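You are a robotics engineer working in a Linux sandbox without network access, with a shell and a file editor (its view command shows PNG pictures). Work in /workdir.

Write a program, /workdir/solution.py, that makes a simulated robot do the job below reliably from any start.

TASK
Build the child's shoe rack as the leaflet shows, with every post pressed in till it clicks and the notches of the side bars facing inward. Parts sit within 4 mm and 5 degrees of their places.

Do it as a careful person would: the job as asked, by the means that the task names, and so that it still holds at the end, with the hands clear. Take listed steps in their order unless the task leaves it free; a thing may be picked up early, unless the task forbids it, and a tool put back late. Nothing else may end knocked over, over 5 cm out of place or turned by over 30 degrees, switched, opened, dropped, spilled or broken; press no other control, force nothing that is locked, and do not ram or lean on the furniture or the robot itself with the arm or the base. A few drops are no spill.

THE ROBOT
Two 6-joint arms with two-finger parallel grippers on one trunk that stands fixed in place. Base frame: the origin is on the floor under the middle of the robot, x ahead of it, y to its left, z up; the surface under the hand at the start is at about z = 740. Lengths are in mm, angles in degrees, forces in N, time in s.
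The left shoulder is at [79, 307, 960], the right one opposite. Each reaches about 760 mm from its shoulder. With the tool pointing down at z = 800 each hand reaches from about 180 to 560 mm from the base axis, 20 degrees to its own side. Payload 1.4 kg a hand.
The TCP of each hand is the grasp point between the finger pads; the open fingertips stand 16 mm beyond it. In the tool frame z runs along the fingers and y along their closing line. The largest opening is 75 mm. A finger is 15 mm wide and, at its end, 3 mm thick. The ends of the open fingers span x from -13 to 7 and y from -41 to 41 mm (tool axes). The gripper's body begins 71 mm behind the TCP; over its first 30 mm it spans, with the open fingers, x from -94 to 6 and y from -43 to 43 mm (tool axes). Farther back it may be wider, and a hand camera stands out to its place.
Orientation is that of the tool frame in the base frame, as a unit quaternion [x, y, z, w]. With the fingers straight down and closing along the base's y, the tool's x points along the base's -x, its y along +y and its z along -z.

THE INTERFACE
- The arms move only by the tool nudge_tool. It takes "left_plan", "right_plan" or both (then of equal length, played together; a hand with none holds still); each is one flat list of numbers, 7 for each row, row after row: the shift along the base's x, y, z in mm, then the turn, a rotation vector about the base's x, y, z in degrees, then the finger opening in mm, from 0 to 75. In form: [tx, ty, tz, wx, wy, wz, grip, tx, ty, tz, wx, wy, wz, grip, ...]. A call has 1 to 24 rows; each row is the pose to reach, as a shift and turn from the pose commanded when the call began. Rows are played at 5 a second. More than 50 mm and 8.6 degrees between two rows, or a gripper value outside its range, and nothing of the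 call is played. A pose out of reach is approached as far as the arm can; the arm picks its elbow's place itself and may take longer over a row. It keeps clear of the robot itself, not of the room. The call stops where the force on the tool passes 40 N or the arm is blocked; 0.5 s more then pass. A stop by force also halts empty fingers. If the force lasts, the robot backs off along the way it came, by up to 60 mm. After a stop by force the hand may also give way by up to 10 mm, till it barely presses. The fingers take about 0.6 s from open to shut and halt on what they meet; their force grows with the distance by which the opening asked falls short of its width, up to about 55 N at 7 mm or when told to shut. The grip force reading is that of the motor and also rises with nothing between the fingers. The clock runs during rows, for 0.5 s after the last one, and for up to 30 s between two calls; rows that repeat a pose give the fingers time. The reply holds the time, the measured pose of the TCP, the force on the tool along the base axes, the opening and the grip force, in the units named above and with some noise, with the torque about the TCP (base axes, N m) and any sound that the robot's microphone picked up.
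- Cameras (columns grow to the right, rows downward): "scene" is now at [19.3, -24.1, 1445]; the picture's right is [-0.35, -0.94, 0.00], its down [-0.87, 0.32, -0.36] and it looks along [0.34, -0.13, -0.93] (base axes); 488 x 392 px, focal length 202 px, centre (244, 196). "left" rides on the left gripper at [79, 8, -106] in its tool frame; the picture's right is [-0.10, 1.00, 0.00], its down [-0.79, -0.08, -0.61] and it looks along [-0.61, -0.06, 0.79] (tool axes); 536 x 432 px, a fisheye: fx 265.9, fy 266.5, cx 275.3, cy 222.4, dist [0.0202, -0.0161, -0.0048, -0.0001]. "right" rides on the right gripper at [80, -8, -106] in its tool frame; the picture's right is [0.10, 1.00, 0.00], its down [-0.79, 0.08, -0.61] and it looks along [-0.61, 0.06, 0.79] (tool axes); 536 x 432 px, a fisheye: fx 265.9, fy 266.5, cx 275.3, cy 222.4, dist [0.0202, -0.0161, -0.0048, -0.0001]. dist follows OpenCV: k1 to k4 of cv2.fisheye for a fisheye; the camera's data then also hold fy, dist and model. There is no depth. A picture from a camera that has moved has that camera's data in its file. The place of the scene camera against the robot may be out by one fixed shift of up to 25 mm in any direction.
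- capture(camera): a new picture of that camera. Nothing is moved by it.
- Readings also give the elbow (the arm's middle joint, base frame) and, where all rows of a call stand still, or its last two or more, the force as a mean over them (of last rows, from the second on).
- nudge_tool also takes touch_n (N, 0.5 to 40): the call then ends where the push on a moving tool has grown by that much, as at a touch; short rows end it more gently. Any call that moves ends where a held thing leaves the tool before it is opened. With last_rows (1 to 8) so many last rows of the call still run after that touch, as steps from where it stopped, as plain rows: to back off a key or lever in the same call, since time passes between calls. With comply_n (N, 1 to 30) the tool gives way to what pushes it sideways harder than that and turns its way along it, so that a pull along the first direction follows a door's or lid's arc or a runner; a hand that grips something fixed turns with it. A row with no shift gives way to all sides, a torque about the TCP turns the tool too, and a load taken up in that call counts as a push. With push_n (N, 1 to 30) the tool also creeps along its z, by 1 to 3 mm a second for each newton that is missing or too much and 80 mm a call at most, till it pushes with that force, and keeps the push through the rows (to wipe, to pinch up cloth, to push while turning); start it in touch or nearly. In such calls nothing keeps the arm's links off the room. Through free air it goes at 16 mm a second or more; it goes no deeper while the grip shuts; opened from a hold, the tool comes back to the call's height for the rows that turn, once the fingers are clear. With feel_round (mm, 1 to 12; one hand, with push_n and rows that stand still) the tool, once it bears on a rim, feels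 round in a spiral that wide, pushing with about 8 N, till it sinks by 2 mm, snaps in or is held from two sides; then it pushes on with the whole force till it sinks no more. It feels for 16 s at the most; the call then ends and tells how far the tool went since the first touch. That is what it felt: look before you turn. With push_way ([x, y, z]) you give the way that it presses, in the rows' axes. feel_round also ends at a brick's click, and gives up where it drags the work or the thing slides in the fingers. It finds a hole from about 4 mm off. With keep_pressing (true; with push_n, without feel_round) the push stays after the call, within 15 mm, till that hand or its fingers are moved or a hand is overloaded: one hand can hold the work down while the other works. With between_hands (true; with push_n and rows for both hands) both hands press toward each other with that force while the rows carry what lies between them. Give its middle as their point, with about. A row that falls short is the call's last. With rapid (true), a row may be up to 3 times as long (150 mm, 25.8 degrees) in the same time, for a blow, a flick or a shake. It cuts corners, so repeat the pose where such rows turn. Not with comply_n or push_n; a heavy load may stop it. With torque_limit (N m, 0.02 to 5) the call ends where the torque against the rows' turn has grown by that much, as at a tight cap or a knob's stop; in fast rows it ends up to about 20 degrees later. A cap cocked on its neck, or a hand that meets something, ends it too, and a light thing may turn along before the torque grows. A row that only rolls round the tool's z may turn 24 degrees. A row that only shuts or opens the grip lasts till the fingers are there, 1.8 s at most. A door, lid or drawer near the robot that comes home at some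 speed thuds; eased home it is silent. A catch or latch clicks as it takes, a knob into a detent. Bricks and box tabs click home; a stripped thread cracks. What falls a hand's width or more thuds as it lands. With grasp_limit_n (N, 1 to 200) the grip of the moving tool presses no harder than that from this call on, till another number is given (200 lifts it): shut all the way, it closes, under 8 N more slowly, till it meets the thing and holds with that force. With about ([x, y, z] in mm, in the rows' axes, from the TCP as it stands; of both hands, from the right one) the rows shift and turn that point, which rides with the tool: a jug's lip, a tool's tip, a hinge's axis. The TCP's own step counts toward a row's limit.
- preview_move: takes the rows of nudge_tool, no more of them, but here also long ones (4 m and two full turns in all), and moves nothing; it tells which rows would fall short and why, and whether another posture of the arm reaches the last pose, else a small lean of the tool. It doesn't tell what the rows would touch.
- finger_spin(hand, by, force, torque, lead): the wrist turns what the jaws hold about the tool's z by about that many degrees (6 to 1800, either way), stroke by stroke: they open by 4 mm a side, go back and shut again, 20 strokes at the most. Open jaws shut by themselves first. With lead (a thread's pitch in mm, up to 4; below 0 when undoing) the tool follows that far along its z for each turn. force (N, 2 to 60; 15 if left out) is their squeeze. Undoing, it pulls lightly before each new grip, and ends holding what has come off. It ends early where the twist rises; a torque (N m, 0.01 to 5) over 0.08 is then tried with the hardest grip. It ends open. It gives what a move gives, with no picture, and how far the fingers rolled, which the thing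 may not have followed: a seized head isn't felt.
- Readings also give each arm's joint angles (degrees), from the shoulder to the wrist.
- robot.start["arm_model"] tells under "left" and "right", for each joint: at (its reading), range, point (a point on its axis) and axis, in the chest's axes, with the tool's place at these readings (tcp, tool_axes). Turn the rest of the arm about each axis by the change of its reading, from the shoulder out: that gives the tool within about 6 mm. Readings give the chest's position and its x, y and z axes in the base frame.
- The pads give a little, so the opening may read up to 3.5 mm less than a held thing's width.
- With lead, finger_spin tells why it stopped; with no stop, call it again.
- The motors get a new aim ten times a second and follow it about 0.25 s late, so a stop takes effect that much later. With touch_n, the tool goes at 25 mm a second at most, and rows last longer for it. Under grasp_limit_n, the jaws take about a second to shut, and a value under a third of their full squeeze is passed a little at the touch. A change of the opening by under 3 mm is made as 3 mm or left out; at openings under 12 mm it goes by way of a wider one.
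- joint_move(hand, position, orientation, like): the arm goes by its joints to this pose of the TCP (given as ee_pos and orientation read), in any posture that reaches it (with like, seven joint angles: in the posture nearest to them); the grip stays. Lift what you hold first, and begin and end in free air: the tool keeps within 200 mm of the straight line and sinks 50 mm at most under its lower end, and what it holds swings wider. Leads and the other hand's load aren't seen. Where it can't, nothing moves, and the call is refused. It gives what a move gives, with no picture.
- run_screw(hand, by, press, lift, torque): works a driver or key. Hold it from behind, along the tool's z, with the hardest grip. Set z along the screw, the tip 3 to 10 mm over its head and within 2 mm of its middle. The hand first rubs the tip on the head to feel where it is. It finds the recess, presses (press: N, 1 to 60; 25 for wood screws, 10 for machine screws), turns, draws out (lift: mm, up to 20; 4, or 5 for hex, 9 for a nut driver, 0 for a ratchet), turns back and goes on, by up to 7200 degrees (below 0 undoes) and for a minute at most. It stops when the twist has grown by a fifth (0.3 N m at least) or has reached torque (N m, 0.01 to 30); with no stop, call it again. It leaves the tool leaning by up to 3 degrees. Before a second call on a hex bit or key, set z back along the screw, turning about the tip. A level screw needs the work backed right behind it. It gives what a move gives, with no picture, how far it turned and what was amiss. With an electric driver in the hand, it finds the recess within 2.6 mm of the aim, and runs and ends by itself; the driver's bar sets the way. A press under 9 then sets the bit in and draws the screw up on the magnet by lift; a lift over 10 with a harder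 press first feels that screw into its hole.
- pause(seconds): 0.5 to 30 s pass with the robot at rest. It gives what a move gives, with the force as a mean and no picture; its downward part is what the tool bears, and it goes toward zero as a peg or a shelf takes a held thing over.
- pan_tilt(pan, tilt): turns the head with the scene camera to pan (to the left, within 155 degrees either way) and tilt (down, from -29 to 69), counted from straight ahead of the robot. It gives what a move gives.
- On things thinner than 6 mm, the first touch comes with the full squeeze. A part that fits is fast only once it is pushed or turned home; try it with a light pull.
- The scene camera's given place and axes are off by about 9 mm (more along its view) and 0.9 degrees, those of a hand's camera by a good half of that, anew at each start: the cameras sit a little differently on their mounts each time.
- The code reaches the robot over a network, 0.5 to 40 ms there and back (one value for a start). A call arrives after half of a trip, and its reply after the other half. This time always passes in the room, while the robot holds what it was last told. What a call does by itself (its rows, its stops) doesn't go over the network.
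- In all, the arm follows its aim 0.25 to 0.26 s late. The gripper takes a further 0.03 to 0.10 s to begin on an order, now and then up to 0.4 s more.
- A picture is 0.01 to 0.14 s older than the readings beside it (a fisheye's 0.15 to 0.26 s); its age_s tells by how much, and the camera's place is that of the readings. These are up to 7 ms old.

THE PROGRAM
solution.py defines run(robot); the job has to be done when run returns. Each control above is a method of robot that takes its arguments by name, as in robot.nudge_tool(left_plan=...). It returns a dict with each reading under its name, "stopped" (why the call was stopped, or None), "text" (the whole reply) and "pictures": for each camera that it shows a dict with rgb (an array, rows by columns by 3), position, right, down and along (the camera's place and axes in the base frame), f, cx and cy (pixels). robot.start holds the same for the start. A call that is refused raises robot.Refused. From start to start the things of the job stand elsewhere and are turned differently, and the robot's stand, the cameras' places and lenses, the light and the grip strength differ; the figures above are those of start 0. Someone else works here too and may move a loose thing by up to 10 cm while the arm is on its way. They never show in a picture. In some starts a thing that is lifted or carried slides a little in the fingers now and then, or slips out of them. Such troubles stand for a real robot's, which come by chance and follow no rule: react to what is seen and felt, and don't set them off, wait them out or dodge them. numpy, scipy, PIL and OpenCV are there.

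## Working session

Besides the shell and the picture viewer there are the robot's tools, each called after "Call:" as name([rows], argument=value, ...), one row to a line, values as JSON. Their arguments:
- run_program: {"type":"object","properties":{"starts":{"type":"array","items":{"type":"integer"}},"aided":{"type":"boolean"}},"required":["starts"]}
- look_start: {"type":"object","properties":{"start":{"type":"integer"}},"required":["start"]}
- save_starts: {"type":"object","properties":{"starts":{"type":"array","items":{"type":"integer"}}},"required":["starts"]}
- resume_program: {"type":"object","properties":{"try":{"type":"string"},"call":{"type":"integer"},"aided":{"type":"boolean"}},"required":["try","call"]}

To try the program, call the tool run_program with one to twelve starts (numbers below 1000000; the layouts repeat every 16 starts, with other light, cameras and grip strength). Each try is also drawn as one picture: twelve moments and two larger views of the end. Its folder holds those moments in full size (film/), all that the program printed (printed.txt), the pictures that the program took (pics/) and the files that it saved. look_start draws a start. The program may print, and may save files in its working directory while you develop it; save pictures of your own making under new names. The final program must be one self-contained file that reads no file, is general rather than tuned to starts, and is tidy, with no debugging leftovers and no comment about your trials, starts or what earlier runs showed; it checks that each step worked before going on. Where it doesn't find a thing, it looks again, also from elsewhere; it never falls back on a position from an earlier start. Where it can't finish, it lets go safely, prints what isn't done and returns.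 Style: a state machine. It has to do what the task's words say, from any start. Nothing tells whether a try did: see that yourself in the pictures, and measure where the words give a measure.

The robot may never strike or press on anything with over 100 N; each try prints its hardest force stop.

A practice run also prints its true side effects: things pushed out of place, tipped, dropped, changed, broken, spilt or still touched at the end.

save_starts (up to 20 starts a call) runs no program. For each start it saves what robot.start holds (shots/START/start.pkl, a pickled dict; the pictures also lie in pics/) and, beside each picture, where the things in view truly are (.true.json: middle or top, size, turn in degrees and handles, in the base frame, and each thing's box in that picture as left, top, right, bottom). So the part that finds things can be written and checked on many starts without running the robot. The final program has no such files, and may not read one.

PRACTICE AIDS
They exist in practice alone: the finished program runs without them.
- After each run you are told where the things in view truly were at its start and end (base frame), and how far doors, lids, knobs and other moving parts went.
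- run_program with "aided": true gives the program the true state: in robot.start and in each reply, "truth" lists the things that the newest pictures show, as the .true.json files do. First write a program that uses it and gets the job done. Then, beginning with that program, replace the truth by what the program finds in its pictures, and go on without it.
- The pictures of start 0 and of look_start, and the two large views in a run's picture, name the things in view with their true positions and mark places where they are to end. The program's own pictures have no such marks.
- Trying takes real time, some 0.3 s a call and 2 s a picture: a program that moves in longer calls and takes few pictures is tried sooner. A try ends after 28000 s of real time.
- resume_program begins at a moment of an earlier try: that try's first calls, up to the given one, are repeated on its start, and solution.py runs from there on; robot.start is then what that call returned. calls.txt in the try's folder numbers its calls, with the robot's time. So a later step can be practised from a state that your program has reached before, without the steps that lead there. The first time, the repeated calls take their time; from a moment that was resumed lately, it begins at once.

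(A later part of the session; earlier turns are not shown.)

```bash
cd /workdir; cat dev/trk0.py dev/shp0.py; cat solution.py; cat mont.py
```

```text
import numpy as np, cv2
from scipy.ndimage import gaussian_filter1d
from vis0 import *
def unit(v): return v/(np.linalg.norm(v,axis=-1,keepdims=True)+1e-12)
def apply(T,P): return P@T[:3,:3].T+T[:3,3]
class Shape:
    def __init__(s,colour,boxes=(),cyls=(),balls=(),step=5.):
        s.colour=colour; s.boxes=np.array(boxes,float).reshape(-1,6); s.cyls=np.array(cyls,float).reshape(-1,5); s.balls=np.array(balls,float).reshape(-1,5); s.step=step
    def edges(s,eye):
        P=[];D=[]
        for b in s.boxes:
            b=b.reshape(3,2)
            for a in range(3):
                n=max(1,int((b[a,1]-b[a,0])/s.step)); t=b[a,0]+(np.arange(n)+.5)/n*(b[a,1]-b[a,0]); i,j=(a+1)%3,(a+2)%3
                for u in range(2):
                    for v in range(2):
                        p=np.zeros((n,3)); p[:,a]=t; p[:,i]=b[i,u]; p[:,j]=b[j,v]; P.append(p); D.append(np.tile(np.eye(3)[a],(n,1)))
        an=np.arange(24)*np.pi/12; ring=np.c_[np.cos(an),np.sin(an),0*an]; tan=np.c_[-np.sin(an),np.cos(an),0*an]
        for x,y,z0,z1,r in s.cyls:
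            for z in(z0,z1): P.append(ring*r+[x,y,z]); D.append(tan)
            e=eye[:2]-[x,y]; d=np.linalg.norm(e)
            if d>r*1.01:
                n=max(1,int((z1-z0)/s.step*1.5)); z=z0+(np.arange(n)+.5)/n*(z1-z0)
                for sg in(-1,1):
                    a=np.arctan2(e[1],e[0])+sg*np.arccos(r/d)
                    P.append(np.c_[0*z+x+r*np.cos(a),0*z+y+r*np.sin(a),z]); D.append(np.tile([0,0,1.],(n,1)))
        for x,y,z,r,rz in s.balls:
            sc=np.array([r,r,rz]); e=(eye-[x,y,z])/sc; d=np.linalg.norm(e); e/=d
            a=unit(np.cross(e,[.3,.5,.1])); B=np.array([a,np.cross(e,a),e])
            P.append((e/d+np.sqrt(1-1/d**2)*ring@B)*sc+[x,y,z]); D.append(unit(tan@B*sc))
        return np.vstack(P),np.vstack(D)
    def cast(s,o,d):
        best=np.full(len(d),np.inf); d=np.where(np.abs(d)<1e-9,1e-9,d)
        if len(s.boxes):
            lo=(s.boxes[:,0::2]-o)[None]/d[:,None]; hi=(s.boxes[:,1::2]-o)[None]/d[:,None]
            a=np.minimum(lo,hi).max(2); b=np.maximum(lo,hi).min(2)
            best=np.where((a<b)&(a>0),a,np.inf).min(1)
        if len(s.cyls):
            e=o[:2]-s.cyls[:,:2]; A=(d[:,:2]**2).sum(1)[:,None]; B=d[:,:2]@e.T; C=(e**2).sum(1)-s.cyls[:,4]**2
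            q=B*B-A*C; sq=np.sqrt(np.maximum(q,0)); lo=(s.cyls[:,2]-o[2])/d[:,2:]; hi=(s.cyls[:,3]-o[2])/d[:,2:]
            a=np.maximum((-B-sq)/A,np.minimum(lo,hi)); b=np.minimum((-B+sq)/A,np.maximum(lo,hi))
            best=np.minimum(best,np.where((q>0)&(a<b)&(a>0),a,np.inf).min(1))
        for x,y,z,r,rz in s.balls:
            sc=np.array([r,r,rz]); e=(o-[x,y,z])/sc; v=d/sc; A=(v*v).sum(1); B=v@e; q=B*B-A*(e@e-1)
            a=(-B-np.sqrt(np.maximum(q,0)))/A; best=np.minimum(best,np.where((q>0)&(a>0),a,np.inf))
        return best
def signal(rgb,colour):
    R,G,B=rgb[...,0],rgb[...,1],rgb[...,2]
    if colour=='teal': return (G-R)/(G+R+30)*4
    if colour=='orange': return (R-G)/(G+R+30)*4
    if colour=='wood': return (R-B)/(B+R+60)*4
    L=np.log((R+G+B)/3+20)
    return -L if colour=='black' else L
def sample(img,uv):
    uv=uv.astype(np.float32); sh=uv.shape[:-1]; uv=uv.reshape(sh[0],-1,2)
    return cv2.remap(img,uv[...,0],uv[...,1],cv2.INTER_LINEAR,borderMode=cv2.BORDER_REPLICATE).reshape(sh+img.shape[2:])
def outline(v,shape,T,others=()):
    C=inv(T)@v.T; eye=C[:3,3]; P,D=shape.edges(eye)
    Pc=(P-eye)@C[:3,:3]; uv=v.pix(Pc); t=v.pix(Pc+0.3*D@C[:3,:3])-uv
    ok=(np.linalg.norm(t,axis=1)>0.03)&(uv[:,0]>4)&(uv[:,0]<v.w-5)&(uv[:,1]>4)&(uv[:,1]<v.h-5)
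    if v.k is not None: ok&=np.linalg.norm(uv-v.c,axis=1)<262
    P,uv,t,dist=P[ok],uv[ok],unit(t[ok]),np.linalg.norm(Pc[ok],axis=1); n=np.c_[t[:,1],-t[:,0]]
    hit=lambda o,idx=slice(None): shape.cast(eye,v.ray(uv[idx]+o*n[idx])@C[:3,:3].T)
    a,b=hit(-0.1),hit(0.1)
    ok=(np.isinf(a)^np.isinf(b))&(np.abs(np.minimum(a,b)-dist)<5)
    n=np.where(np.isinf(a)[:,None],-n,n); P,uv,n,dist=P[ok],uv[ok],n[ok],dist[ok]
    ok=np.isinf(hit(2.5))&np.isfinite(hit(-2.))
    return P[ok],uv[ok],n[ok]
def measure(v,uv,n,colour,reach,least=0.1):
    o=np.arange(-reach-3,reach+3.01,.5); t=np.c_[-n[:,1],n[:,0]]
    prof=sum(sample(v.rgb,uv[:,None]+o[None,:,None]*n[:,None]+k*t[:,None]) for k in(-1,0,1))/3
    g=-gaussian_filter1d(signal(prof,colour),1.6,axis=1,order=1)*2
    peak=np.zeros(g.shape,bool); peak[:,1:-1]=(g[:,1:-1]>g[:,2:])&(g[:,1:-1]>=g[:,:-2]); peak&=np.abs(o)<=reach
    sc=np.where(peak,np.minimum(g,3*least)*np.exp(-.5*(o/reach)**2)+.2*g,0); i=np.clip(sc.argmax(1),1,len(o)-2); r=np.arange(len(i))
    a,b,c=g[r,i-1],g[r,i],g[r,i+1]; off=o[i]+.25*(a-c)/np.minimum(a-2*b+c,-1e-6)
    ok=peak[r,i]&(b>least); off=np.where(ok,off,0)
    o2=np.arange(-2,2.01,.5)
    for _ in range(1):
        pr=sum(sample(v.rgb,uv[:,None]+(off[:,None]+o2)[...,None]*n[:,None]+k*t[:,None]) for k in(-1,0,1))/3
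        d=pr[:,0]-pr[:,-1]; al=((pr-pr[:,-1:])*d[:,None]).sum(2)/((d*d).sum(1)[:,None]+1e-3)
        off=off+np.clip((np.clip(al,-.2,1.2).sum(1)-.5)*.5-2,-.8,.8)
    return uv+off[:,None]*n,ok
def twist(d): return pose(expm(d[3:]),d[:3])
def coarse(v,shape,T,span=50):
    P,uv,n=outline(v,shape,T); S=cv2.GaussianBlur(np.clip(signal(v.rgb,shape.colour),0,.6),(0,0),2)
    best=(-9,None)
    for rz in np.radians(np.arange(-6,7,2)):
        g=np.radians(np.arange(-8,8.1,.7)); Pc=apply(inv(v.T)@T,P)
        for rx in g:
            Rs=np.array([expm([rx,ry,rz]) for ry in g]); U=v.pix(np.einsum('nj,kji->kni',Pc,Rs))
            sc=(sample(S,U-3*n)-sample(S,U+3*n)).mean(1); k=sc.argmax()
            if sc[k]>best[0]: best=(sc[k],Rs[k])
    v.T=v.T@pose(best[1],[0,0,0]); return best[0]
def fit_cam(v,shape,T,reaches=(8,5,3,2,2)):
    for reach in reaches:
        P,uv,n=outline(v,shape,T); m,ok=measure(v,uv,n,shape.colour,reach); P,n,m=apply(T,P[ok]),n[ok],m[ok]
        for it in range(4):
            f=lambda d:((v.pix(apply(inv(v.T@twist(d)),P))-m)*n).sum(1)
            r=f(np.zeros(6)); eps=np.array([.01]*3+[1e-4]*3); Jm=np.array([(f(np.eye(6)[i]*eps[i])-r)/eps[i] for i in range(6)]).T
            w=1/(1+(r/(reach*.25))**2); H=Jm.T@(Jm*w[:,None])
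            d=-np.linalg.solve(H+np.diag([.01]*3+[100]*3),Jm.T@(w*r)); v.T=v.T@twist(d)
    return r,ok.mean(),H,(P,m,n)
def draw(v,shape,T,img=None,s=2):
    if img is None: img=cv2.resize(v.rgb[:,:,::-1].astype(np.uint8),None,fx=s,fy=s,interpolation=cv2.INTER_CUBIC)
    P,uv,n=outline(v,shape,T)
    for u in (uv+.5)*s-.5: cv2.circle(img,tuple(np.round(u*16).astype(int)),16,(0,0,255),-1,cv2.LINE_AA,4)
    return img
def shelf(a=156,b=73,r=12.4,z0=5,ew=9,ez0=8,ez1=24,sw=12,sp=32,sz0=14,sz1=22):
    return Shape('teal',[[x-ew,x+ew,-b+10,b-10,ez0,ez1] for x in(-a,a)]+[[-a,a,y*sp-sw,y*sp+sw,sz0,sz1] for y in(-1.5,-.5,.5,1.5)],[[x,y,z0,26,r] for x in(-a,a) for y in(-b,b)])
from trk0 import *
np.set_printoptions(precision=2,suppress=True,linewidth=180)
def lines(shape,eye):
    P,D=shape.edges(eye); n=len(P)
    cr=getattr(shape,'creases',None)
    if cr is None: return P,D,np.zeros((n,3))
    return np.vstack([P,cr[0]]),np.vstack([D,cr[1]]),np.vstack([np.zeros((n,3)),cr[2]])
def outline2(v,shape,T,others=()):
    C=inv(T)@v.T; eye=C[:3,3]; P,D,O=lines(shape,eye); idx=np.arange(len(P))
    Pc=(P-eye)@C[:3,:3]; uv=v.pix(Pc); t=v.pix(Pc+0.3*D@C[:3,:3])-uv; dist=np.linalg.norm(Pc,axis=1)
    ok=(np.linalg.norm(t,axis=1)>0.03)&(uv[:,0]>4)&(uv[:,0]<v.w-5)&(uv[:,1]>4)&(uv[:,1]<v.h-5)
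    if v.k is not None: ok&=np.linalg.norm(uv-v.c,axis=1)<262
    t=unit(t); n=np.c_[t[:,1],-t[:,0]]
    hit=lambda o: shape.cast(eye,v.ray(uv+o*n)@C[:3,:3].T)
    a,b=hit(-0.1),hit(0.1); cr=np.abs(O).sum(1)>0
    sil=(np.isinf(a)^np.isinf(b))&(np.abs(np.minimum(a,b)-dist)<5)
    side=((v.pix(Pc+O@C[:3,:3])-uv)*n).sum(1)
    n=np.where(np.where(cr,side<0,np.isinf(a))[:,None],-n,n)
    sil&=np.isinf(hit(2.5))&np.isfinite(hit(-2.))
    ok&=np.where(cr,(np.abs(side)>3)&(hit(0)>dist-2),sil)
    for s2,T2 in others:
        C2=inv(T2)@v.T
        ok&=s2.cast(C2[:3,3],v.ray(uv)@C2[:3,:3].T)>dist
        if s2.colour==shape.colour: ok&=np.isinf(s2.cast(C2[:3,3],v.ray(uv+3*n)@C2[:3,:3].T))
    return idx[ok],P[ok],uv[ok],n[ok],cr[ok]
def meas2(v,shape,T,reach,others=()):
    idx,P,uv,n,cr=outline2(v,shape,T,others); m=uv.copy(); ok=np.zeros(len(m),bool)
    for sel,c in((~cr,shape.colour),(cr,'light')):
        if sel.any(): m[sel],ok[sel]=measure(v,uv[sel],n[sel],c,reach)
    return idx[ok],m[ok],n[ok]
def draw2(v,shape,T,img=None,s=2):
    if img is None: img=cv2.resize(v.rgb[:,:,::-1].astype(np.uint8),None,fx=s,fy=s,interpolation=cv2.INTER_CUBIC)
    _,P,uv,n,cr=outline2(v,shape,T)
    for u,c in zip((uv+.5)*s-.5,cr): cv2.circle(img,tuple(np.round(u*16).astype(int)),16,(0,255,255) if c else (0,0,255),-1,cv2.LINE_AA,4)
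    return img
def bundle(make,par,free,obs,reaches=(6,4,3,2,2,2),sig=2.):
    p0=dict(par)
    for reach in reaches:
        sh=make(**par); M=[meas2(v,sh,T,reach) for v,T in obs]
        for it in range(2):
            sh=make(**par); shs=[make(**{**par,k:par[k]+1e-5}) for k in free]
            Hs=np.eye(len(free))/sig**2; gs=np.array([par[k]-p0[k] for k in free])/sig**2; keep=[]; res=[]
            if it==1 and any(len(lines(sh,(inv(T)@v.T)[:3,3])[0])!=c for (v,T),c in zip(obs,cnt)): break
            cnt=[len(lines(sh,(inv(T)@v.T)[:3,3])[0]) for v,T in obs]
            for (v,T),(idx,m,n) in zip(obs,M):
                eye=(inv(T)@v.T)[:3,3]; P=lines(sh,eye)[0][idx]
                f=lambda P,d:((v.pix(apply(inv(v.T@twist(d))@T,P))-m)*n).sum(1)
                z=np.zeros(6); r=f(P,z); eps=np.array([.01]*3+[1e-4]*3)
                A=np.array([(f(P,np.eye(6)[i]*eps[i])-r)/eps[i] for i in range(6)]).T
                B=np.array([(f(lines(s,eye)[0][idx],z)-r)/1e-5 for s in shs]).T
                w=(1/(1+(r/(reach*.25))**2))[:,None]; Hi=np.linalg.inv(A.T@(w*A)+np.diag([.01]*3+[100]*3)); AB=A.T@(w*B); ga=A.T@(w[:,0]*r)
                Hs+=B.T@(w*B)-AB.T@Hi@AB; gs+=B.T@(w[:,0]*r)-AB.T@Hi@ga; keep.append((Hi,AB,ga)); res.append(np.median(abs(r)))
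            d=-np.linalg.solve(Hs,gs)
            for k,x in zip(free,d): par[k]+=x
            for (v,T),(Hi,AB,ga) in zip(obs,keep): v.T=v.T@twist(-Hi@(ga+AB@d))
        print(reach,{k:round(float(x),2) for k,x in par.items()})
    print(np.array(res))
    return par
def shelf2(a=156,b=73,r=12.4,z0=4,ew=9,ez0=8,ez1=22,sw=12,sp=32,sz0=12,sz1=20,rh=8.5):
    s=Shape('teal',[[x-ew,x+ew,-b+10,b-10,ez0,ez1] for x in(-a,a)]+[[-a+.1,a-.1,y*sp-sw,y*sp+sw,sz0,sz1] for y in(-1.5,-.5,.5,1.5)],[[x,y,z0,26,r] for x in(-a,a) for y in(-b,b)],step=5.03)
    P=[];D=[];O=[]
    for y in(-1.5,-.5,.5,1.5):
        for sg in(-1,1):
            if abs(y+sg*.5)>1.9: continue
            for x in np.arange(-135,136,10): P.append([x,y*sp+sg*sw,sz1]);D.append([1,0,0]);O.append([0,sg*8,0])
    s.creases=[np.array(x,float) for x in(P,D,O)]
    return s
import sys; sys.path.insert(0,'/workdir/dev')
from base0 import *
def run(robot):
    b=B(robot)
    b.go('right',tool([400,-300,1000]))
    for h,y in(('left',300),('right',-150)):
        T=tool([520,y,1100],0 if h=='left' else 15,85); b.go(h,T)
        for g in(75,50,25,0):
            b.go(h,T,g=g,hold=4); b.cap(h,'fing')
    b.go('right',tool([400,-60,1080],70,75),g=75)
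    for T in [tool([440,200,980],0,0,0),tool([440,200,980],0,0,90),tool([440,200,980],0,0,-90),tool([480,200,1020],0,45,0)]:
        b.go('left',T,g=40); b.cap('right','body')
    b.save()
import sys, cv2, numpy as np
def mont(files, out, cols=2, s=1.0):
    ims=[cv2.imread(f) if isinstance(f,str) else f for f in files]
    ims=[cv2.resize(i,None,fx=s,fy=s,interpolation=cv2.INTER_CUBIC) for i in ims]
    h=max(i.shape[0] for i in ims); w=max(i.shape[1] for i in ims)
    rows=(len(ims)+cols-1)//cols
    M=np.zeros((rows*h,cols*w,3),np.uint8)
    for k,i in enumerate(ims):
        M[(k//cols)*h:(k//cols)*h+i.shape[0],(k%cols)*w:(k%cols)*w+i.shape[1]]=i
    cv2.imwrite(out,M)
if __name__=='__main__':
    mont(sys.argv[4:],sys.argv[1],int(sys.argv[2]),float(sys.argv[3]))
```

View /workdir/start0/pics/000_scene.png

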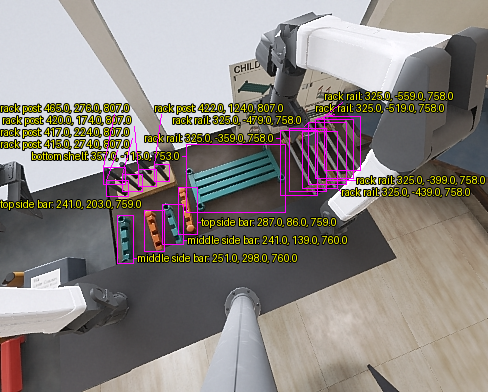

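```bash
cd /workdir; cat dev/t4.py dev/t6.py dev/t7.py dev/t8.py; cat shots/4/pics/000_scene.true.json | head -c 3500; ls shots/4/pics
```

```text
import pickle,cv2,sys,time
from shp0 import *
from scipy.optimize import least_squares
LL=pickle.load(open('../runs/005_start4/log.pkl','rb'))
L=[(e,LL[i-1]) for i,e in enumerate(LL) if e['kind']=='pic' and e['tag']=='cal']
st=pickle.load(open('../shots/4/start.pkl','rb'))
S=pose(rot('z',-98),[447,-34,740]); par=dict(a=155.8,b=72.5,r=12.5,z0=7,ew=9,ez0=4.5,ez1=19.5,sw=11.5,sp=32.1,sz0=11.5,sz1=17.5); sh=shelf2(**par)
Ts=pickle.load(open('Ts.pkl','rb'))
for h in ('left','right'):
    k=Kin(st,h); D=[]
    for i,((e,mv),T) in enumerate(zip(L,Ts)):
        if e['h']!=h: continue
        v=View(e['pic']); v.T=T; q=np.radians(np.array(e['r'][h+'_joint angles'])[J])
        idx,m,n=meas2(v,sh,S,2); P=apply(S,lines(sh,(inv(S)@v.T)[:3,3])[0][idx])
        D.append((q,np.clip((mv['qc']-q)/np.radians([.4,1.2,1.2,1.1,1,1]),-1,1),v,P,m,n))
    def tau(q):
        T,Jc,P=k.fk(q,True); A=Jc[3:].T
        ms=[(1,(P[1]+P[2])/2,1.2),(2,(P[2]+P[3])/2,1.0),(3,P[4],.45),(4,P[5],.4),(5,P[5]+.35*(T[:3,3]-P[5]),.7)]
        return np.array([sum(A[j]@np.cross(c-P[j],[0,0,-9.81*m])/1000 for l,c,m in ms if l>=j) for j in range(6)])
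    TA=[tau(d[0]) for d in D]; G=[inv(k.fk(d[0]))@d[2].given for d in D]
    for name,use in [('base',[1,1,1,0,0,0,0]),('+lash',[1,1,1,0,1,0,0]),('+flex',[1,1,1,1,0,0,0]),('+intr',[1,1,1,0,0,1,0]),('+gravlash',[1,1,1,0,0,0,1]),('all',[1,1,1,1,1,1,1])]:
        def res(x,show=False):
            x=x.reshape(7,6); y=x*np.array(use)[:,None]; out=[]
            for (q,sg,v,P,m,n),ta,g in zip(D,TA,G):
                qq=q+np.radians(y[0]+y[3]*ta+y[4]*sg+y[6]*np.tanh(ta/.03))
                Pd=twist(np.r_[y[2,:3],np.radians(y[2,3:])])@k.fk(qq)@g@twist(np.r_[y[1,:3],np.radians(y[1,3:])])
                u=v.pix(apply(inv(Pd),P))-v.c; u=u*(1+y[5,0]/100+y[5,1]/100*(u*u).sum(1)[:,None]/266**2)+v.c+y[5,2:4]
                out.append(((u-m)*n).sum(1))
            if show: return np.array([np.median(abs(o)) for o in out])
            return np.r_[np.concatenate(out),x[0]/3,x[1]/[3,3,3,.4,.4,.4],x[2]/[3,3,3,1,1,1],x[3]/1,x[4]/1,x[5]/2,x[6]]
        s=least_squares(res,np.zeros(42),loss='soft_l1',f_scale=.7); o=res(s.x,True); print(h,name,'cost %.0f'%s.cost,o); print(s.x.reshape(7,6)[np.array(use)>0][(3 if name not in('base','all') else 0):])
        if name=='base': pickle.dump(s.x.reshape(7,6),open(f'cal4_{h}.pkl','wb'))
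import pickle,cv2,sys
sys.path.insert(0,'..')
from mont import mont
from shp0 import *
L=[e for e in pickle.load(open('../runs/005_start4/log.pkl','rb')) if e['kind']=='pic']
def bar(col='teal',r=12.5,h=40,w0=-9,w1=9,wall=-6,z0=8,z1=34,zf=20,p=42,nw=8,e=61,hc=30,rz=8,zb=0):
    ys=[-e,-p-nw,-p+nw,-nw,nw,p-nw,p+nw,e]
    bx=[[w0,w1,-e,e,z0,zf],[w0,wall,-e,e,zf,z1]]+[[wall,w1,ys[i],ys[i+1],zf,z1] for i in(0,2,4,6)]
    if col=='teal': return Shape(col,bx,[[0,y,zb,h,r] for y in(-72.5,72.5)],step=3.03)
    return Shape(col,bx,[[0,y,zb,hc,r] for y in(-72.5,72.5)],[[0,y,hc,r,rz] for y in(-72.5,72.5)],step=3.03)
def draw3(v,shape,T,s=4):
    C=inv(T)@v.T; eye=C[:3,3]; P,D=shape.edges(eye); d=np.linalg.norm(P-eye,axis=1); P=P[shape.cast(eye,unit(P-eye))>d-.5]
    uv=v.project(apply(T,P)); img=cv2.resize((255*(v.rgb/255)**.8)[:,:,::-1].astype(np.uint8),None,fx=s,fy=s,interpolation=cv2.INTER_CUBIC)
    for u in (uv+.5)*s-.5: cv2.circle(img,tuple(np.round(u*16).astype(int)),16,(255,0,255),-1,cv2.LINE_AA,4)
    lo=np.maximum(uv.min(0)-6,0).astype(int)*s; hi=(uv.max(0)+6).astype(int)*s
    o=img[lo[1]:hi[1],lo[0]:hi[0]]
    return o if o.shape[1]>o.shape[0] else np.ascontiguousarray(np.rot90(o))
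if __name__=='__main__':
  A=pose(rot('z',83),[388,208,740]);B=pose(rot('z',153),[379,434,740]);C=pose(rot('z',-93),[421,300,740])
  out=[]
  for col,lst,par,free in [('teal',[(12,A),(13,A),(14,A),(15,A),(16,B),(17,B),(12,B)],dict(r=12.5,w0=-9,w1=9,z0=8,z1=34,zf=20,p=42,nw=8,zb=0),None),('orange',[(12,C),(15,C),(16,C),(13,C)],dict(r=12.5,w0=-9,w1=9,z0=8,z1=34,zf=20,p=42,nw=8,hc=30,rz=8),None)]:
    obs=[]
    for i,T in lst:
        v=View(L[i]['pic']); v.T=v.T@pose(expm(np.radians([.6,1.8,-2.8])),[0,0,-6]); sc=coarse(v,bar(col),T); obs.append((v,T))
    if col=='teal': obs=obs[:7]
    else: obs=obs[:3]
    par=bundle(lambda **k:bar(col,**k),par,list(par),obs,(8,6,4,3,3,2,2,2))
    out+=[draw3(obs[i][0],bar(col,**par),obs[i][1]) for i in ((0,1,2,3,4,5) if col=='teal' else (0,1))]
  mont(out,'../v/a.png',2,1)
import pickle,cv2,sys
sys.path.insert(0,'..')
from mont import mont
from shp0 import *
from t6 import draw3
import shp0
L=[e for e in pickle.load(open('../runs/005_start4/log.pkl','rb')) if e['kind']=='pic']
def posts(r=8,top=126,z=30): return Shape('black',[],[[x,y,z,top,r] for x in(-25,25) for y in(-75,-25,25,75)],step=6.03)
def block(a=45,b=95,z=30): return Shape('wood',[[-a,a,-b,b,0,z]],step=4.03)
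def rails(r=6): return Shape('light',[],[[-18,y,-160,160,r] for y in(-100,-60,-20,20,60,100)],step=8.03)
def holder(c=110,w=8,b=120,z=12,sw=12,sz=4): return Shape('wood',[[x-w,x+w,-b,b,0,z] for x in(-c,c)]+[[-c,c,-sw,sw,0,sz]],step=4.03)
def d4(v,items,s=3):
    img=cv2.resize((255*(v.rgb/255)**.8)[:,:,::-1].astype(np.uint8),None,fx=s,fy=s,interpolation=cv2.INTER_CUBIC); U=[]
    for shape,T in items:
        C=inv(T)@v.T; eye=C[:3,3]; P,D=shape.edges(eye); d=np.linalg.norm(P-eye,axis=1); P=P[shape.cast(eye,unit(P-eye))>d-.5]
        uv=v.project(apply(T,P)); U.append(uv)
        for u in (uv+.5)*s-.5: cv2.circle(img,tuple(np.round(u*16).astype(int)),16,(255,0,255),-1,cv2.LINE_AA,4)
    uv=np.vstack(U); lo=np.maximum(uv.min(0)-16,0).astype(int)*s; hi=(uv.max(0)+16).astype(int)*s
    return img[lo[1]:hi[1],lo[0]:hi[0]]
if __name__=='__main__':
    Bk=pose(np.eye(3),[591,261,740]); obs=[]
    for i in (18,19,20):
        v=View(L[i]['pic']); v.T=v.T@pose(expm(np.radians([.6,1.8,-2.8])),[0,0,-6]); coarse(v,block(),Bk); obs.append((v,Bk))
    par=dict(r=8,z=30); par=bundle(posts,par,['r','z'],obs,(8,6,4,3,3,2,2,2))
    out=[d4(v,[(posts(**par),Bk),(block(z=par['z']),Bk)]) for v,_ in obs[:2]]
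    H=pose(np.eye(3),[475,-359,740]); Hr=H@pose(rot('y',90),[0,0,0]); obs=[]
    for i in (33,34,35):
        v=View(L[i]['pic']); v.T=v.T@pose(expm(np.radians([2.5,.5,-1.5])),[0,0,4]); coarse(v,holder(),H); obs.append((v,Hr))
    par=bundle(rails,dict(r=6),['r'],obs,(8,6,4,3,3,2,2,2))
    out+=[d4(v,[(rails(),Hr),(holder(),H)],2) for v,_ in obs[1:]]
    mont(out,'../v/a.png',2,1)
import pickle,glob,sys
sys.path.insert(0,'..')
from mont import mont
from shp0 import *
from scipy.optimize import least_squares
L=[e for e in pickle.load(open('../runs/007_start4/log.pkl','rb')) if e['kind']=='pic']
def mount(pic,r,h):
    return inv(pose(Ro.from_quat(r[h+'_orientation']).as_matrix(),r[h+'_ee_pos']))@View(pic).given
v=View(L[0]['pic']); X=mount(L[0]['pic'],L[0]['r'],'left'); v.T=X
pts={'Ltip':((206,194),(271,187.2),-1),'Lneck':((186,222),(258,218),-1),'Lknee':((126.8,288.8),(208,288),-1),'Lbase':((121.2,301.2),(204.8,306),-1),
'Rtip':((340.4,182),(273,187.2),1),'Rneck':((359.2,214),(284,215.2),1),'Rknee':((413.2,254.8),(327.2,272.8),1),'Rbase':((434,289.2),(336.8,300),1),'Lin':((167,288),(261.5,286),-1),'Rin':((381,276),(277.5,285.5),1)}
for n,(a,b,s) in pts.items():
    f=lambda p:np.r_[v.project(p+[0,s*37.5,0])-a,v.project(p)-b]; r=least_squares(f,np.zeros(3)); print(n,r.x,r.fun)
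G={h:[] for h in('left','right')}
for s in range(16):
    st=pickle.load(open(f'../shots/{s}/start.pkl','rb'))
    for h in G:
        X=mount(st['pictures'][h],st,h); p=st['pictures'][h]; G[h].append(np.r_[X[:3,3],np.degrees(logm(X[:3,:3])),p['f'],p['cx'],p['cy'],p['dist']])
for h in G: print(np.mean(G[h],0),np.std(G[h],0))
ims=[]
for s in range(12):
    st=pickle.load(open(f'../shots/{s}/start.pkl','rb')); ims.append(st['pictures']['right']['rgb'][160:400,80:480,::-1])
mont(ims,'../v/a.png',4,1.2)
{"time_s": 0.0, "things": [{"name": "bottom shelf", "centre": [447.0, -34.0, 753.0], "size": [337.0, 171.0, 26.0], "yaw": -98.0, "tilt": 0, "foot_top_z": [740.0, 766.0], "box": [204, 172, 313, 235]}, {"name": "middle side bar", "centre": [379.0, 434.0, 760.0], "size": [25.0, 170.0, 40.0], "yaw": 153.0, "tilt": 0, "foot_top_z": [740.0, 780.0], "box": [87, 199, 135, 231]}, {"name": "middle side bar", "centre": [388.0, 208.0, 760.0], "size": [25.0, 170.0, 40.0], "yaw": 83.0, "tilt": 0, "foot_top_z": [740.0, 780.0], "box": [170, 189, 195, 242]}, {"name": "rack rail", "centre": [475.0, -259.0, 758.0], "size": [320.0, 12.0, 12.0], "yaw": 0.0, "tilt": 7, "foot_top_z": [751.0, 765.0], "box": [324, 172, 340, 242]}, {"name": "rack rail", "centre": [475.0, -299.0, 758.0], "size": [320.0, 12.0, 12.0], "yaw": 0.0, "tilt": 7, "foot_top_z": [751.0, 765.0], "box": [336, 172, 354, 243]}, {"name": "rack rail", "centre": [475.0, -339.0, 758.0], "size": [320.0, 12.0, 12.0], "yaw": 0.0, "tilt": 7, "foot_top_z": [751.0, 765.0], "box": [352, 190, 368, 243]}, {"name": "top side bar", "centre": [421.0, 300.0, 759.0], "size": [25.0, 170.0, 38.0], "yaw": -93.0, "tilt": 0, "foot_top_z": [740.0, 778.0], "box": [144, 181, 168, 231]}, {"name": "top side bar", "centre": [590.0, 407.0, 759.0], "size": [25.0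, 170.0, 38.0], "yaw": -93.0, "tilt": 0, "foot_top_z": [740.0, 778.0], "box": [126, 143, 147, 185]}, {"name": "rack rail", "centre": [475.0, -379.0, 758.0], "size": [320.0, 12.0, 12.0], "yaw": 0.0, "tilt": 7, "foot_top_z": [751.0, 765.0], "box": [365, 181, 383, 244]}, {"name": "rack rail", "centre": [475.0, -419.0, 758.0], "size": [320.0, 12.0, 12.0], "yaw": 0.0, "tilt": 7, "foot_top_z": [751.0, 765.0], "box": [367, 158, 397, 244]}, {"name": "rack rail", "centre": [475.0, -459.0, 758.0], "size": [320.0, 12.0, 12.0], "yaw": 0.0, "tilt": 7, "foot_top_z": [751.0, 765.0], "box": [378, 158, 411, 245]}, {"name": "rack post", "centre": [566.0, 336.0, 807.0], "size": [16.0, 16.0, 118.0], "yaw": -90.0, "tilt": 0, "foot_top_z": [748.0, 866.0], "box": [143, 146, 158, 169]}, {"name": "rack post", "centre": [566.0, 286.0, 807.0], "size": [16.0, 16.0, 118.0], "yaw": -90.0, "tilt": 0, "foot_top_z": [748.0, 866.0], "box": [158, 146, 172, 169]}, {"name": "rack post", "centre": [566.0, 236.0, 807.0], "size": [16.0, 16.0, 118.0], "yaw": -90.0, "tilt": 0, "foot_top_z": [748.0, 866.0], "box": [174, 147, 186, 170]}, {"name": "rack post", "centre": [566.0, 186.0, 807.0], "size": [16.0, 16.0, 118.0], "yaw": -90.0, "tilt": 0, "foot_top_z": [748.0, 866.0], "box": [190, 147, 200, 170]}, {"name": "rack post", "centre": [616.0, 336.0, 807.0], "size": [16.0, 16.0, 118.0], "yaw": -90.0, "tilt": 0, "foot_top_z": [748.0, 866.0], "box": [147, 135, 161, 158]}]}000_left.json
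000_left.png
000_left.true.json
000_right.json
000_right.png
000_right.true.json
000_scene.json
000_scene.png
000_scene.true.json
```

```bash
cd /workdir; python -c "
from mont import mont
mont(['shots/4/pics/000_scene.png','shots/4/pics/000_left.png','shots/4/pics/000_right.png'],'v/a.png',2,1.5)"
```

```text
(no output)
```

View /workdir/v/a.png

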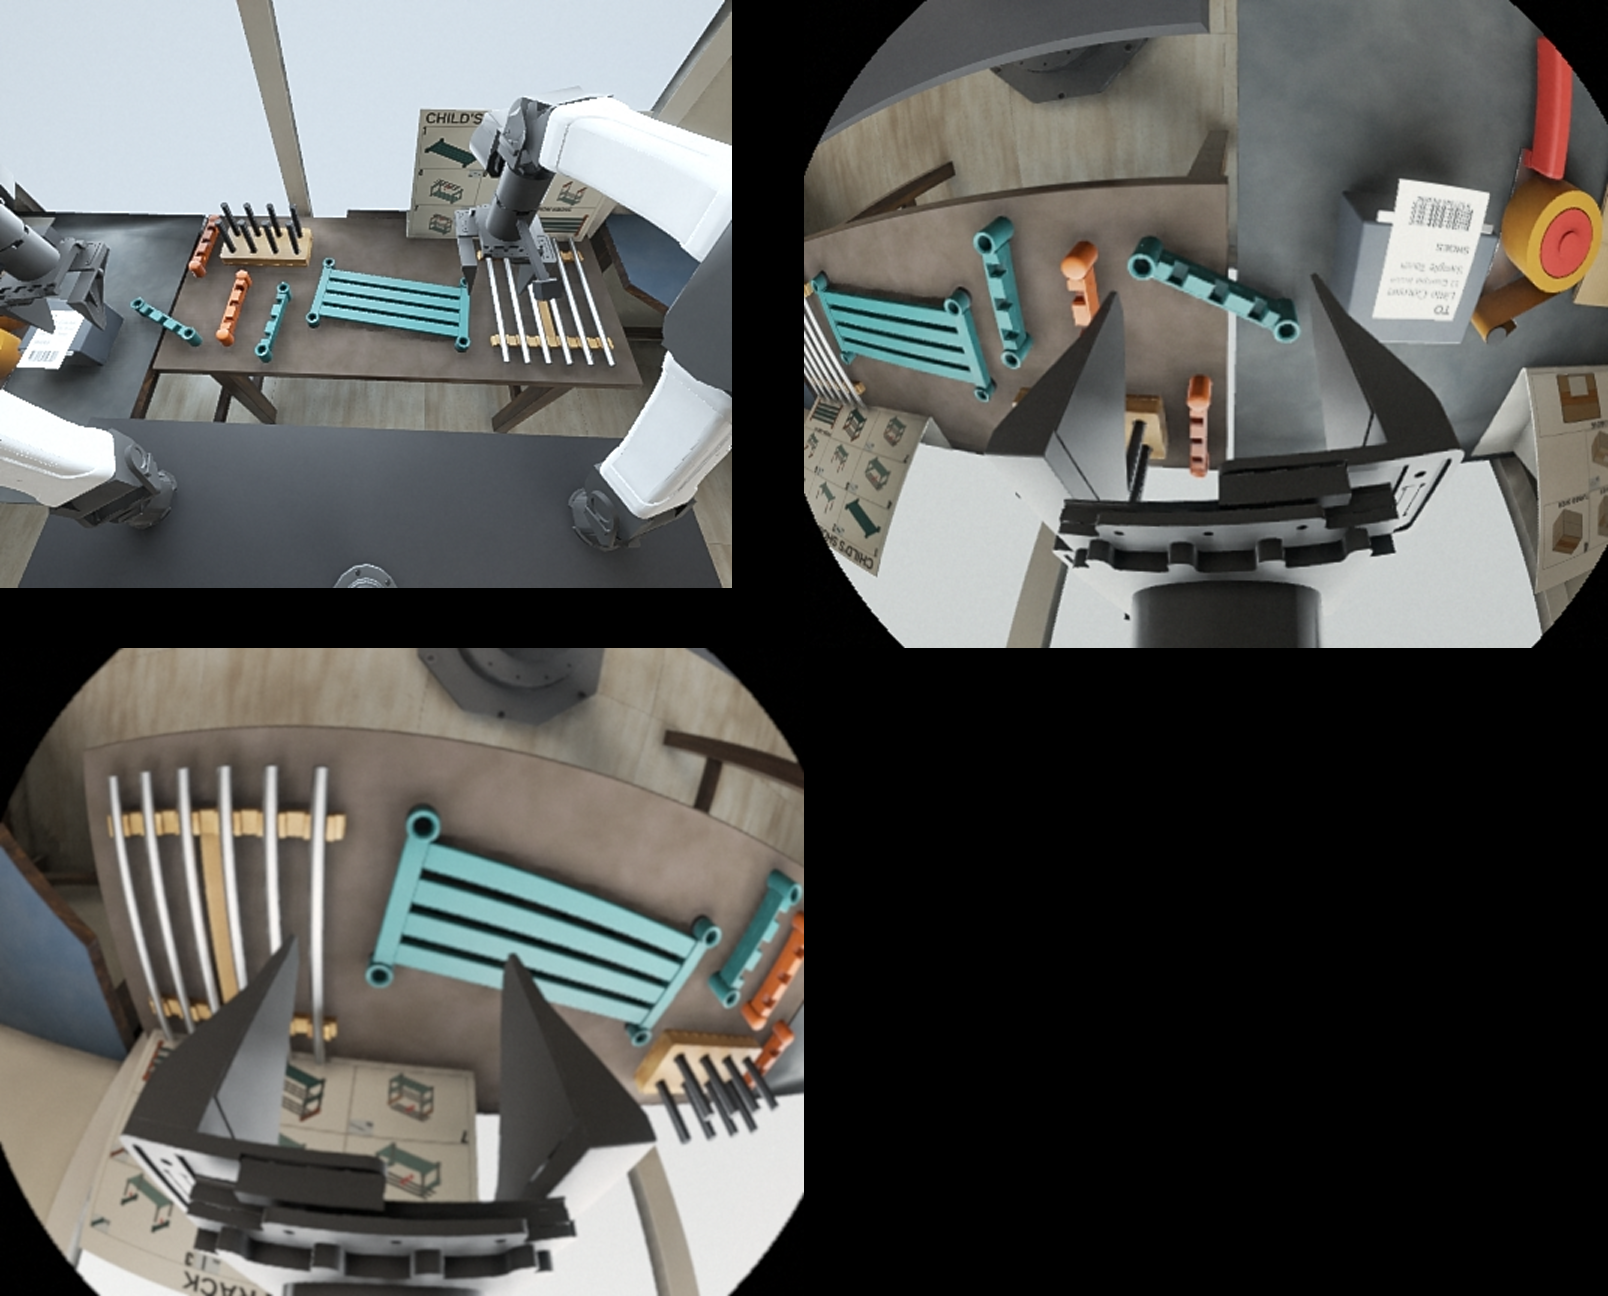

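```bash
cd /workdir; cat > dev/base1.py <<'EOF'
from base0 import *
from shp0 import twist, apply, unit
KP=np.array([80,80,80,10,10,10.])*1000
D0=np.radians([.4,1.6,1.0,1.2,1.1,1.05])
class C(B):
    def __init__(s,robot,state=None):
        super().__init__(robot)
        s.cal={h:pickle.load(open(f'/workdir/dev/cal4_{h}.pkl','rb')) for h in s.k}
        s.qc={h:s.q(h) for h in s.k}; s.n=0
        s.E={h:np.array([-D0,D0]) for h in s.k}
        if state: s.__dict__.update(pickle.load(open(state,'rb')))
    def dump(s,name): pickle.dump({k:getattr(s,k) for k in('cmd','qc','g','E','n')},open(name,'wb')); print('STATE',name,'call',s.n)
    def Bs(s,h): y=s.cal[h]; return twist(np.r_[y[2,:3],np.radians(y[2,3:])])
    def true(s,h,q=None): return s.Bs(h)@s.k[h].fk((s.q(h) if q is None else q)+np.radians(s.cal[h][0]))
    def ik(s,h,T,q=None):
        o=np.radians(s.cal[h][0]); q,e=s.k[h].ik(inv(s.Bs(h))@T,(s.q(h) if q is None else q)+o)
        if e>1: print('IK short',e)
        return q-o
    def send(s,h,qs,g=None,tag='',quiet=False,**kw):
        if g is not None: s.g[h]=g
        Cm=s.cmd[h]; rows=[]; q0=s.q(h)
        for q in qs:
            T=s.k[h].fk(q); rows+=list(T[:3,3]-Cm[:3,3])+list(np.degrees(logm(T[:3,:3]@Cm[:3,:3].T)))+[s.g[h]]
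        s.r=s.robot.nudge_tool(**{h+'_plan':[float(x) for x in rows]},**kw); s.n+=1
        s.cmd[h]=T; s.qc[h]=qs[-1]; q=s.q(h)
        s.log.append(dict(kind='move',h=h,qc=qs[-1],q0=q0,r={k:v for k,v in s.r.items() if k!='pictures'},tag=tag))
        extra=[l for l in s.r['text'].split('\n') if not l.startswith(('left_','right_','chest','head','t:')) and 'joints allow' not in l]
        if not quiet or extra or s.r['stopped']: print(s.n,tag,h[0],'p',s.true(h)[:3,3],'e',np.degrees(qs[-1]-q),'F',s.r[h+'_contact_force'],s.r.get(h+'_mean force',''),'g',s.r[h+'_grip_width'],s.r[h+'_grasp_force'],s.r['stopped'] or '',extra or '')
    def ramp(s,h,qs,v=35):
        out=[]; a=s.qc[h]
        for b in qs:
            A,Bb=s.k[h].fk(a),s.k[h].fk(b)
            n=int(max(np.linalg.norm(A[:3,3]-Bb[:3,3])/v,np.degrees(np.linalg.norm(logm(A[:3,:3].T@Bb[:3,:3])))/6.5,np.degrees(np.abs(a-b).max())/7))+1
            out+=[a+(b-a)*i/n for i in range(1,n+1)]; a=b
        return out
    def run(s,h,qs,**kw):
        for i in range(0,len(qs),24): s.send(h,qs[i:i+24],**kw)
    def line(s,h,T,step=15,g=None,tag='line',**kw):
        A=s.true(h); q=s.q(h); d=T[:3,3]-A[:3,3]; w=logm(T[:3,:3]@A[:3,:3].T)
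        n=int(max(np.linalg.norm(d)/step,np.degrees(np.linalg.norm(w))/5))+1; qs=[]; e=s.qc[h]-q; q0=q
        for i in range(1,n+1):
            qn=s.ik(h,pose(expm(w*i/n)@A[:3,:3],A[:3,3]+d*i/n),q); dq=qn-q
            e=np.where(np.abs(dq)>np.radians(.04),np.where(dq>0,s.E[h][1],s.E[h][0]),e); q=qn; qs.append(q+e)
        s.run(h,s.ramp(h,qs),g=g,tag=tag,**kw)
        s.learn(h,dq,q0)
    def learn(s,h,dq,q0):
        e=s.qc[h]-s.q(h)
        for j in range(6):
            if abs(s.q(h)[j]-q0[j])>np.radians(.15) and (s.q(h)[j]-q0[j])*dq[j]>0: s.E[h][int(dq[j]>0),j]=e[j]
    def settle(s,h,T,tol=.7,n=6,tag='settle'):
        qt=s.ik(h,T)
        for i in range(n):
            q=s.q(h); dq=qt-q; A=s.true(h); e=s.qc[h]-q
            err=T[:3,3]-A[:3,3]; print('   err',err,'dq',np.degrees(dq))
            if np.linalg.norm(err)<tol and np.degrees(np.abs(dq).max())<.4: break
            mv=np.abs(dq)>np.radians([.06,.06,.06,.12,.12,.2]); mid=s.E[h].mean(0)
            edge=np.where(dq>0,s.E[h][1],s.E[h][0]); same=(e-mid)*dq>0
            new=np.where(same&(np.abs(e-mid)>.7*np.abs(edge-mid)),e,mid+.85*(edge-mid))
            s.run(h,s.ramp(h,[np.where(mv,qt+new,s.qc[h])]),tag=tag,quiet=False); s.learn(h,dq,q)
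    def grip(s,h,g,n=4,**kw): s.send(h,[s.qc[h]]*n,g=g,tag='grip',**kw)
    def look(s,h,tag='',names=('post',)):
        c=s.robot.capture(camera=h); s.n+=1
        s.log.append(dict(kind='pic',h=h,pic=c['pictures'][h],r={k:v for k,v in s.r.items() if k!='pictures'},truth=c.get('truth'),tag=tag))
        t=c.get('truth') or []
        if isinstance(t,dict): t=t.get('things',t)
        return t
def near(t,name,p):
    L=[o for o in t if name in o['name']]
    if not L: return None
    o=min(L,key=lambda o:np.linalg.norm(np.array(o['centre'])-p)); print('   TRUE',o['name'],o['centre'],'tilt',o['tilt'],'yaw',o['yaw'],o['foot_top_z']); return o
def azim(h,p): return np.degrees(np.arctan2(p[1]-(300 if h=='left' else -300),p[0]-60))
EOF
cat > solution.py <<'EOF'
import sys; sys.path.insert(0,'/workdir/dev')
from base1 import *
def run(robot):
    b=C(robot); h='left'
    p=np.array([566,186,850.]); T=tool(p,azim(h,p),30)
    b.line('right',tool([330,-400,1000]),30)
    b.line(h,shift(T,[-10,0,70]),30,g=36)
    b.look(h)
    b.line(h,shift(T,[0,0,35]),10); b.settle(h,shift(T,[0,0,35]))
    b.look(h)
    b.line(h,T,8); b.settle(h,T)
    t=b.look(h); near(t,'post',p)
    b.grip(h,0)
    t=b.look(h); near(t,'post',p)
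    b.line(h,shift(T,[0,0,40]),6)
    t=b.look(h); near(t,'post',p)
    b.line(h,shift(T,[0,0,135]),20)
    t=b.look(h); near(t,'post',p+[0,0,90])
    S=pose(rot('z',-98),[447,-34,740]); s=apply(S,np.array([-155.8,72.5,26])); print(s)
    T=tool(s+[0,0,102+15],azim(h,s),30)
    b.line(h,shift(T,[-60,20,100]),30)
    b.line(h,shift(T,[0,0,20]),20)
    b.line(h,T,5); b.settle(h,T)
    t=b.look(h); near(t,'post',s+[0,0,70]); near(t,'shelf',s)
    b.dump('a.pkl')
    b.save()
EOF
```

```text
(no output)
```

Call:
run_program(starts=[4], aided=true)

```text
start 4: the program ran to its end; ended at 30 s after 31 calls; force stops 0; side effects: sr post3 is still touched; picture: runs/008_start4/film.png
truly, at the start (base frame, mm): bottom shelf middle [447.0, -34.0, 753.0], turned -98.0 degrees; middle side bar middle [379.0, 434.0, 760.0], turned 153.0 degrees; middle side bar middle [388.0, 208.0, 760.0], turned 83.0 degrees; rack rail middle [475.0, -259.0, 758.0], turned 0.0 degrees; rack rail middle [475.0, -299.0, 758.0], turned 0.0 degrees; rack rail middle [475.0, -339.0, 758.0], turned 0.0 degrees; top side bar middle [421.0, 300.0, 759.0], turned -93.0 degrees; top side bar middle [590.0, 407.0, 759.0], turned -93.0 degrees; rack rail middle [475.0, -379.0, 758.0], turned 0.0 degrees; rack rail middle [475.0, -419.0, 758.0], turned 0.0 degrees; rack rail middle [475.0, -459.0, 758.0], turned 0.0 degrees; rack post middle [566.0, 336.0, 807.0], turned -90.0 degrees; rack post middle [566.0, 286.0, 807.0], turned -90.0 degrees; rack post middle [566.0, 236.0, 807.0], turned -90.0 degrees; rack post middle [566.0, 186.0, 807.0], turned -90.0 degrees; rack post middle [616.0, 336.0, 807.0], turned -90.0 degrees
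truly, at the end (base frame, mm): bottom shelf middle [447.0, -34.0, 753.0], turned -98.0 degrees; middle side bar middle [379.0, 434.0, 760.0], turned 153.0 degrees; middle side bar middle [388.0, 208.0, 760.0], turned 83.0 degrees; rack rail middle [475.0, -259.0, 758.0], turned 0.0 degrees; rack rail middle [475.0, -299.0, 758.0], turned 0.0 degrees; rack rail middle [475.0, -339.0, 758.0], turned 0.0 degrees; top side bar middle [421.0, 300.0, 759.0], turned -93.0 degrees; top side bar middle [590.0, 407.0, 759.0], turned -93.0 degrees; rack rail middle [475.0, -379.0, 758.0], turned 0.0 degrees; rack rail middle [475.0, -419.0, 758.0], turned 0.0 degrees; rack rail middle [475.0, -459.0, 758.0], turned 0.0 degrees; rack post middle [566.0, 336.0, 807.0], turned -90.0 degrees; rack post middle [566.0, 286.0, 807.0], turned -90.0 degrees; rack post middle [565.0, 236.0, 807.0], turned -90.0 degrees; rack post middle [538.0, 113.0, 841.0], turned -99.0 degrees; rack post middle [616.0, 336.0, 807.0], turned -90.0 degrees
-0.71  0.7  -0.18 -0.12]
14 settle l p [565.44 186.03 848.54] e [-0.3   1.86 -1.68  1.5  -0.63  0.75] F [-5.5, 0.9, -1.5]  g 35.8 0.2  
   err [ 0.56 -0.03  1.46] dq [ 0.03  0.17 -0.71  0.7   0.02 -0.32]
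15 settle l p [565.75 185.83 850.41] e [-0.3   1.73 -1.28  0.99 -0.53 -0.89] F [-7.0, 1.0, -0.5]  g 35.8 0.0  
   err [ 0.25  0.17 -0.41] dq [ 0.03 -0.13  0.39 -0.5   0.12 -0.12]
16 settle l p [567.4  186.4  852.15] e [-0.3  -1.38  0.75 -1.26  0.28 -0.89] F [4.1, -2.0, -0.2]  g 35.8 0.0  
   err [-1.4  -0.4  -2.15] dq [ 0.03 -0.03  0.49 -0.3  -0.18 -0.12]
17 settle l p [565.91 186.25 849.77] e [-0.3  -1.28  0.55 -1.06 -0.53 -0.69] F [5.2, -1.2, -0.7]  g 35.8 0.0  
   err [ 0.09 -0.25  0.23] dq [ 0.03  0.07 -0.21  0.2   0.02  0.08]
   TRUE rack post [566.0, 186.0, 807.0] tilt 0 yaw -90.0 [748.0, 866.0]
19 grip l p [566.48 187.07 849.91] e [-0.2  -1.28  0.55 -0.96 -0.53 -0.69] F [3.8, -0.6, 0.5] [3.75, -1.32, 0.26] g 13.1 55.5  
   TRUE rack post [565.0, 185.0, 807.0] tilt 0 yaw -90.0 [748.0, 866.0]
21 line l p [566.35 187.14 882.48] e [-0.07 -2.33 -1.62  1.63 -0.51 -0.6 ] F [0.3, -0.1, -3.2]  g 13.1 54.8  
   TRUE rack post [565.0, 185.0, 839.0] tilt 1 yaw -90.0 [780.0, 898.0]
23 line l p [569.25 185.46 988.51] e [-0.03  2.43 -2.5   3.17 -0.37 -0.51] F [-7.9, 1.5, -3.5]  g 13.1 54.5  
   TRUE rack post [570.0, 184.0, 947.0] tilt 1 yaw -90.0 [888.0, 1006.0]
[540.48 110.19 766.  ]
25 line l p [478.54 130.   987.52] e [ 0.01 -1.82  0.8  -1.66  0.15  0.75] F [5.0, -2.3, 1.5]  g 13.1 55.0  
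26 line l p [544.68 107.11 898.33] e [-0.46  1.17 -1.49 -1.24 -0.58 -0.88] F [-7.0, 2.4, -0.8]  g 13.1 54.8  
27 line l p [539.62 110.99 881.66] e [-0.42 -2.21  1.35 -2.03 -0.62 -0.97] F [6.9, -2.9, -0.7]  g 13.1 54.8  
   err [ 0.85 -0.8   1.34] dq [ 0.04 -0.38  0.55 -0.79 -0.04 -0.09]
28 settle l p [540.19 110.79 878.61] e [-0.42 -2.59  1.1  -1.72 -0.62 -0.97] F [6.6, -3.1, 0.9]  g 13.1 54.8  
   err [ 0.29 -0.59  4.39] dq [ 0.04 -0.38 -0.25  0.31 -0.04 -0.09]
29 settle l p [536.75 113.88 882.91] e [-0.22 -2.48 -1.15  1.41 -0.52 -0.67] F [0.6, -0.4, -2.7]  g 13.1 55.1  
   err [ 3.73 -3.69  0.09] dq [ 0.24  0.12  0.15 -1.39  0.06  0.21]
30 settle l p [540.46 109.57 882.98] e [-0.08  0.91  0.87 -1.38 -0.52  0.76] F [1.4, -0.2, 0.8]  g 13.1 55.2  
   err [0.02 0.62 0.02] dq [-0.06  0.02 -0.05  0.11  0.06  0.11]
   TRUE rack post [538.0, 113.0, 841.0] tilt 0 yaw -99.0 [782.0, 900.0]
   TRUE bottom shelf [447.0, -34.0, 753.0] tilt 0 yaw -98.0 [740.0, 766.0]
STATE a.pkl call 31
```

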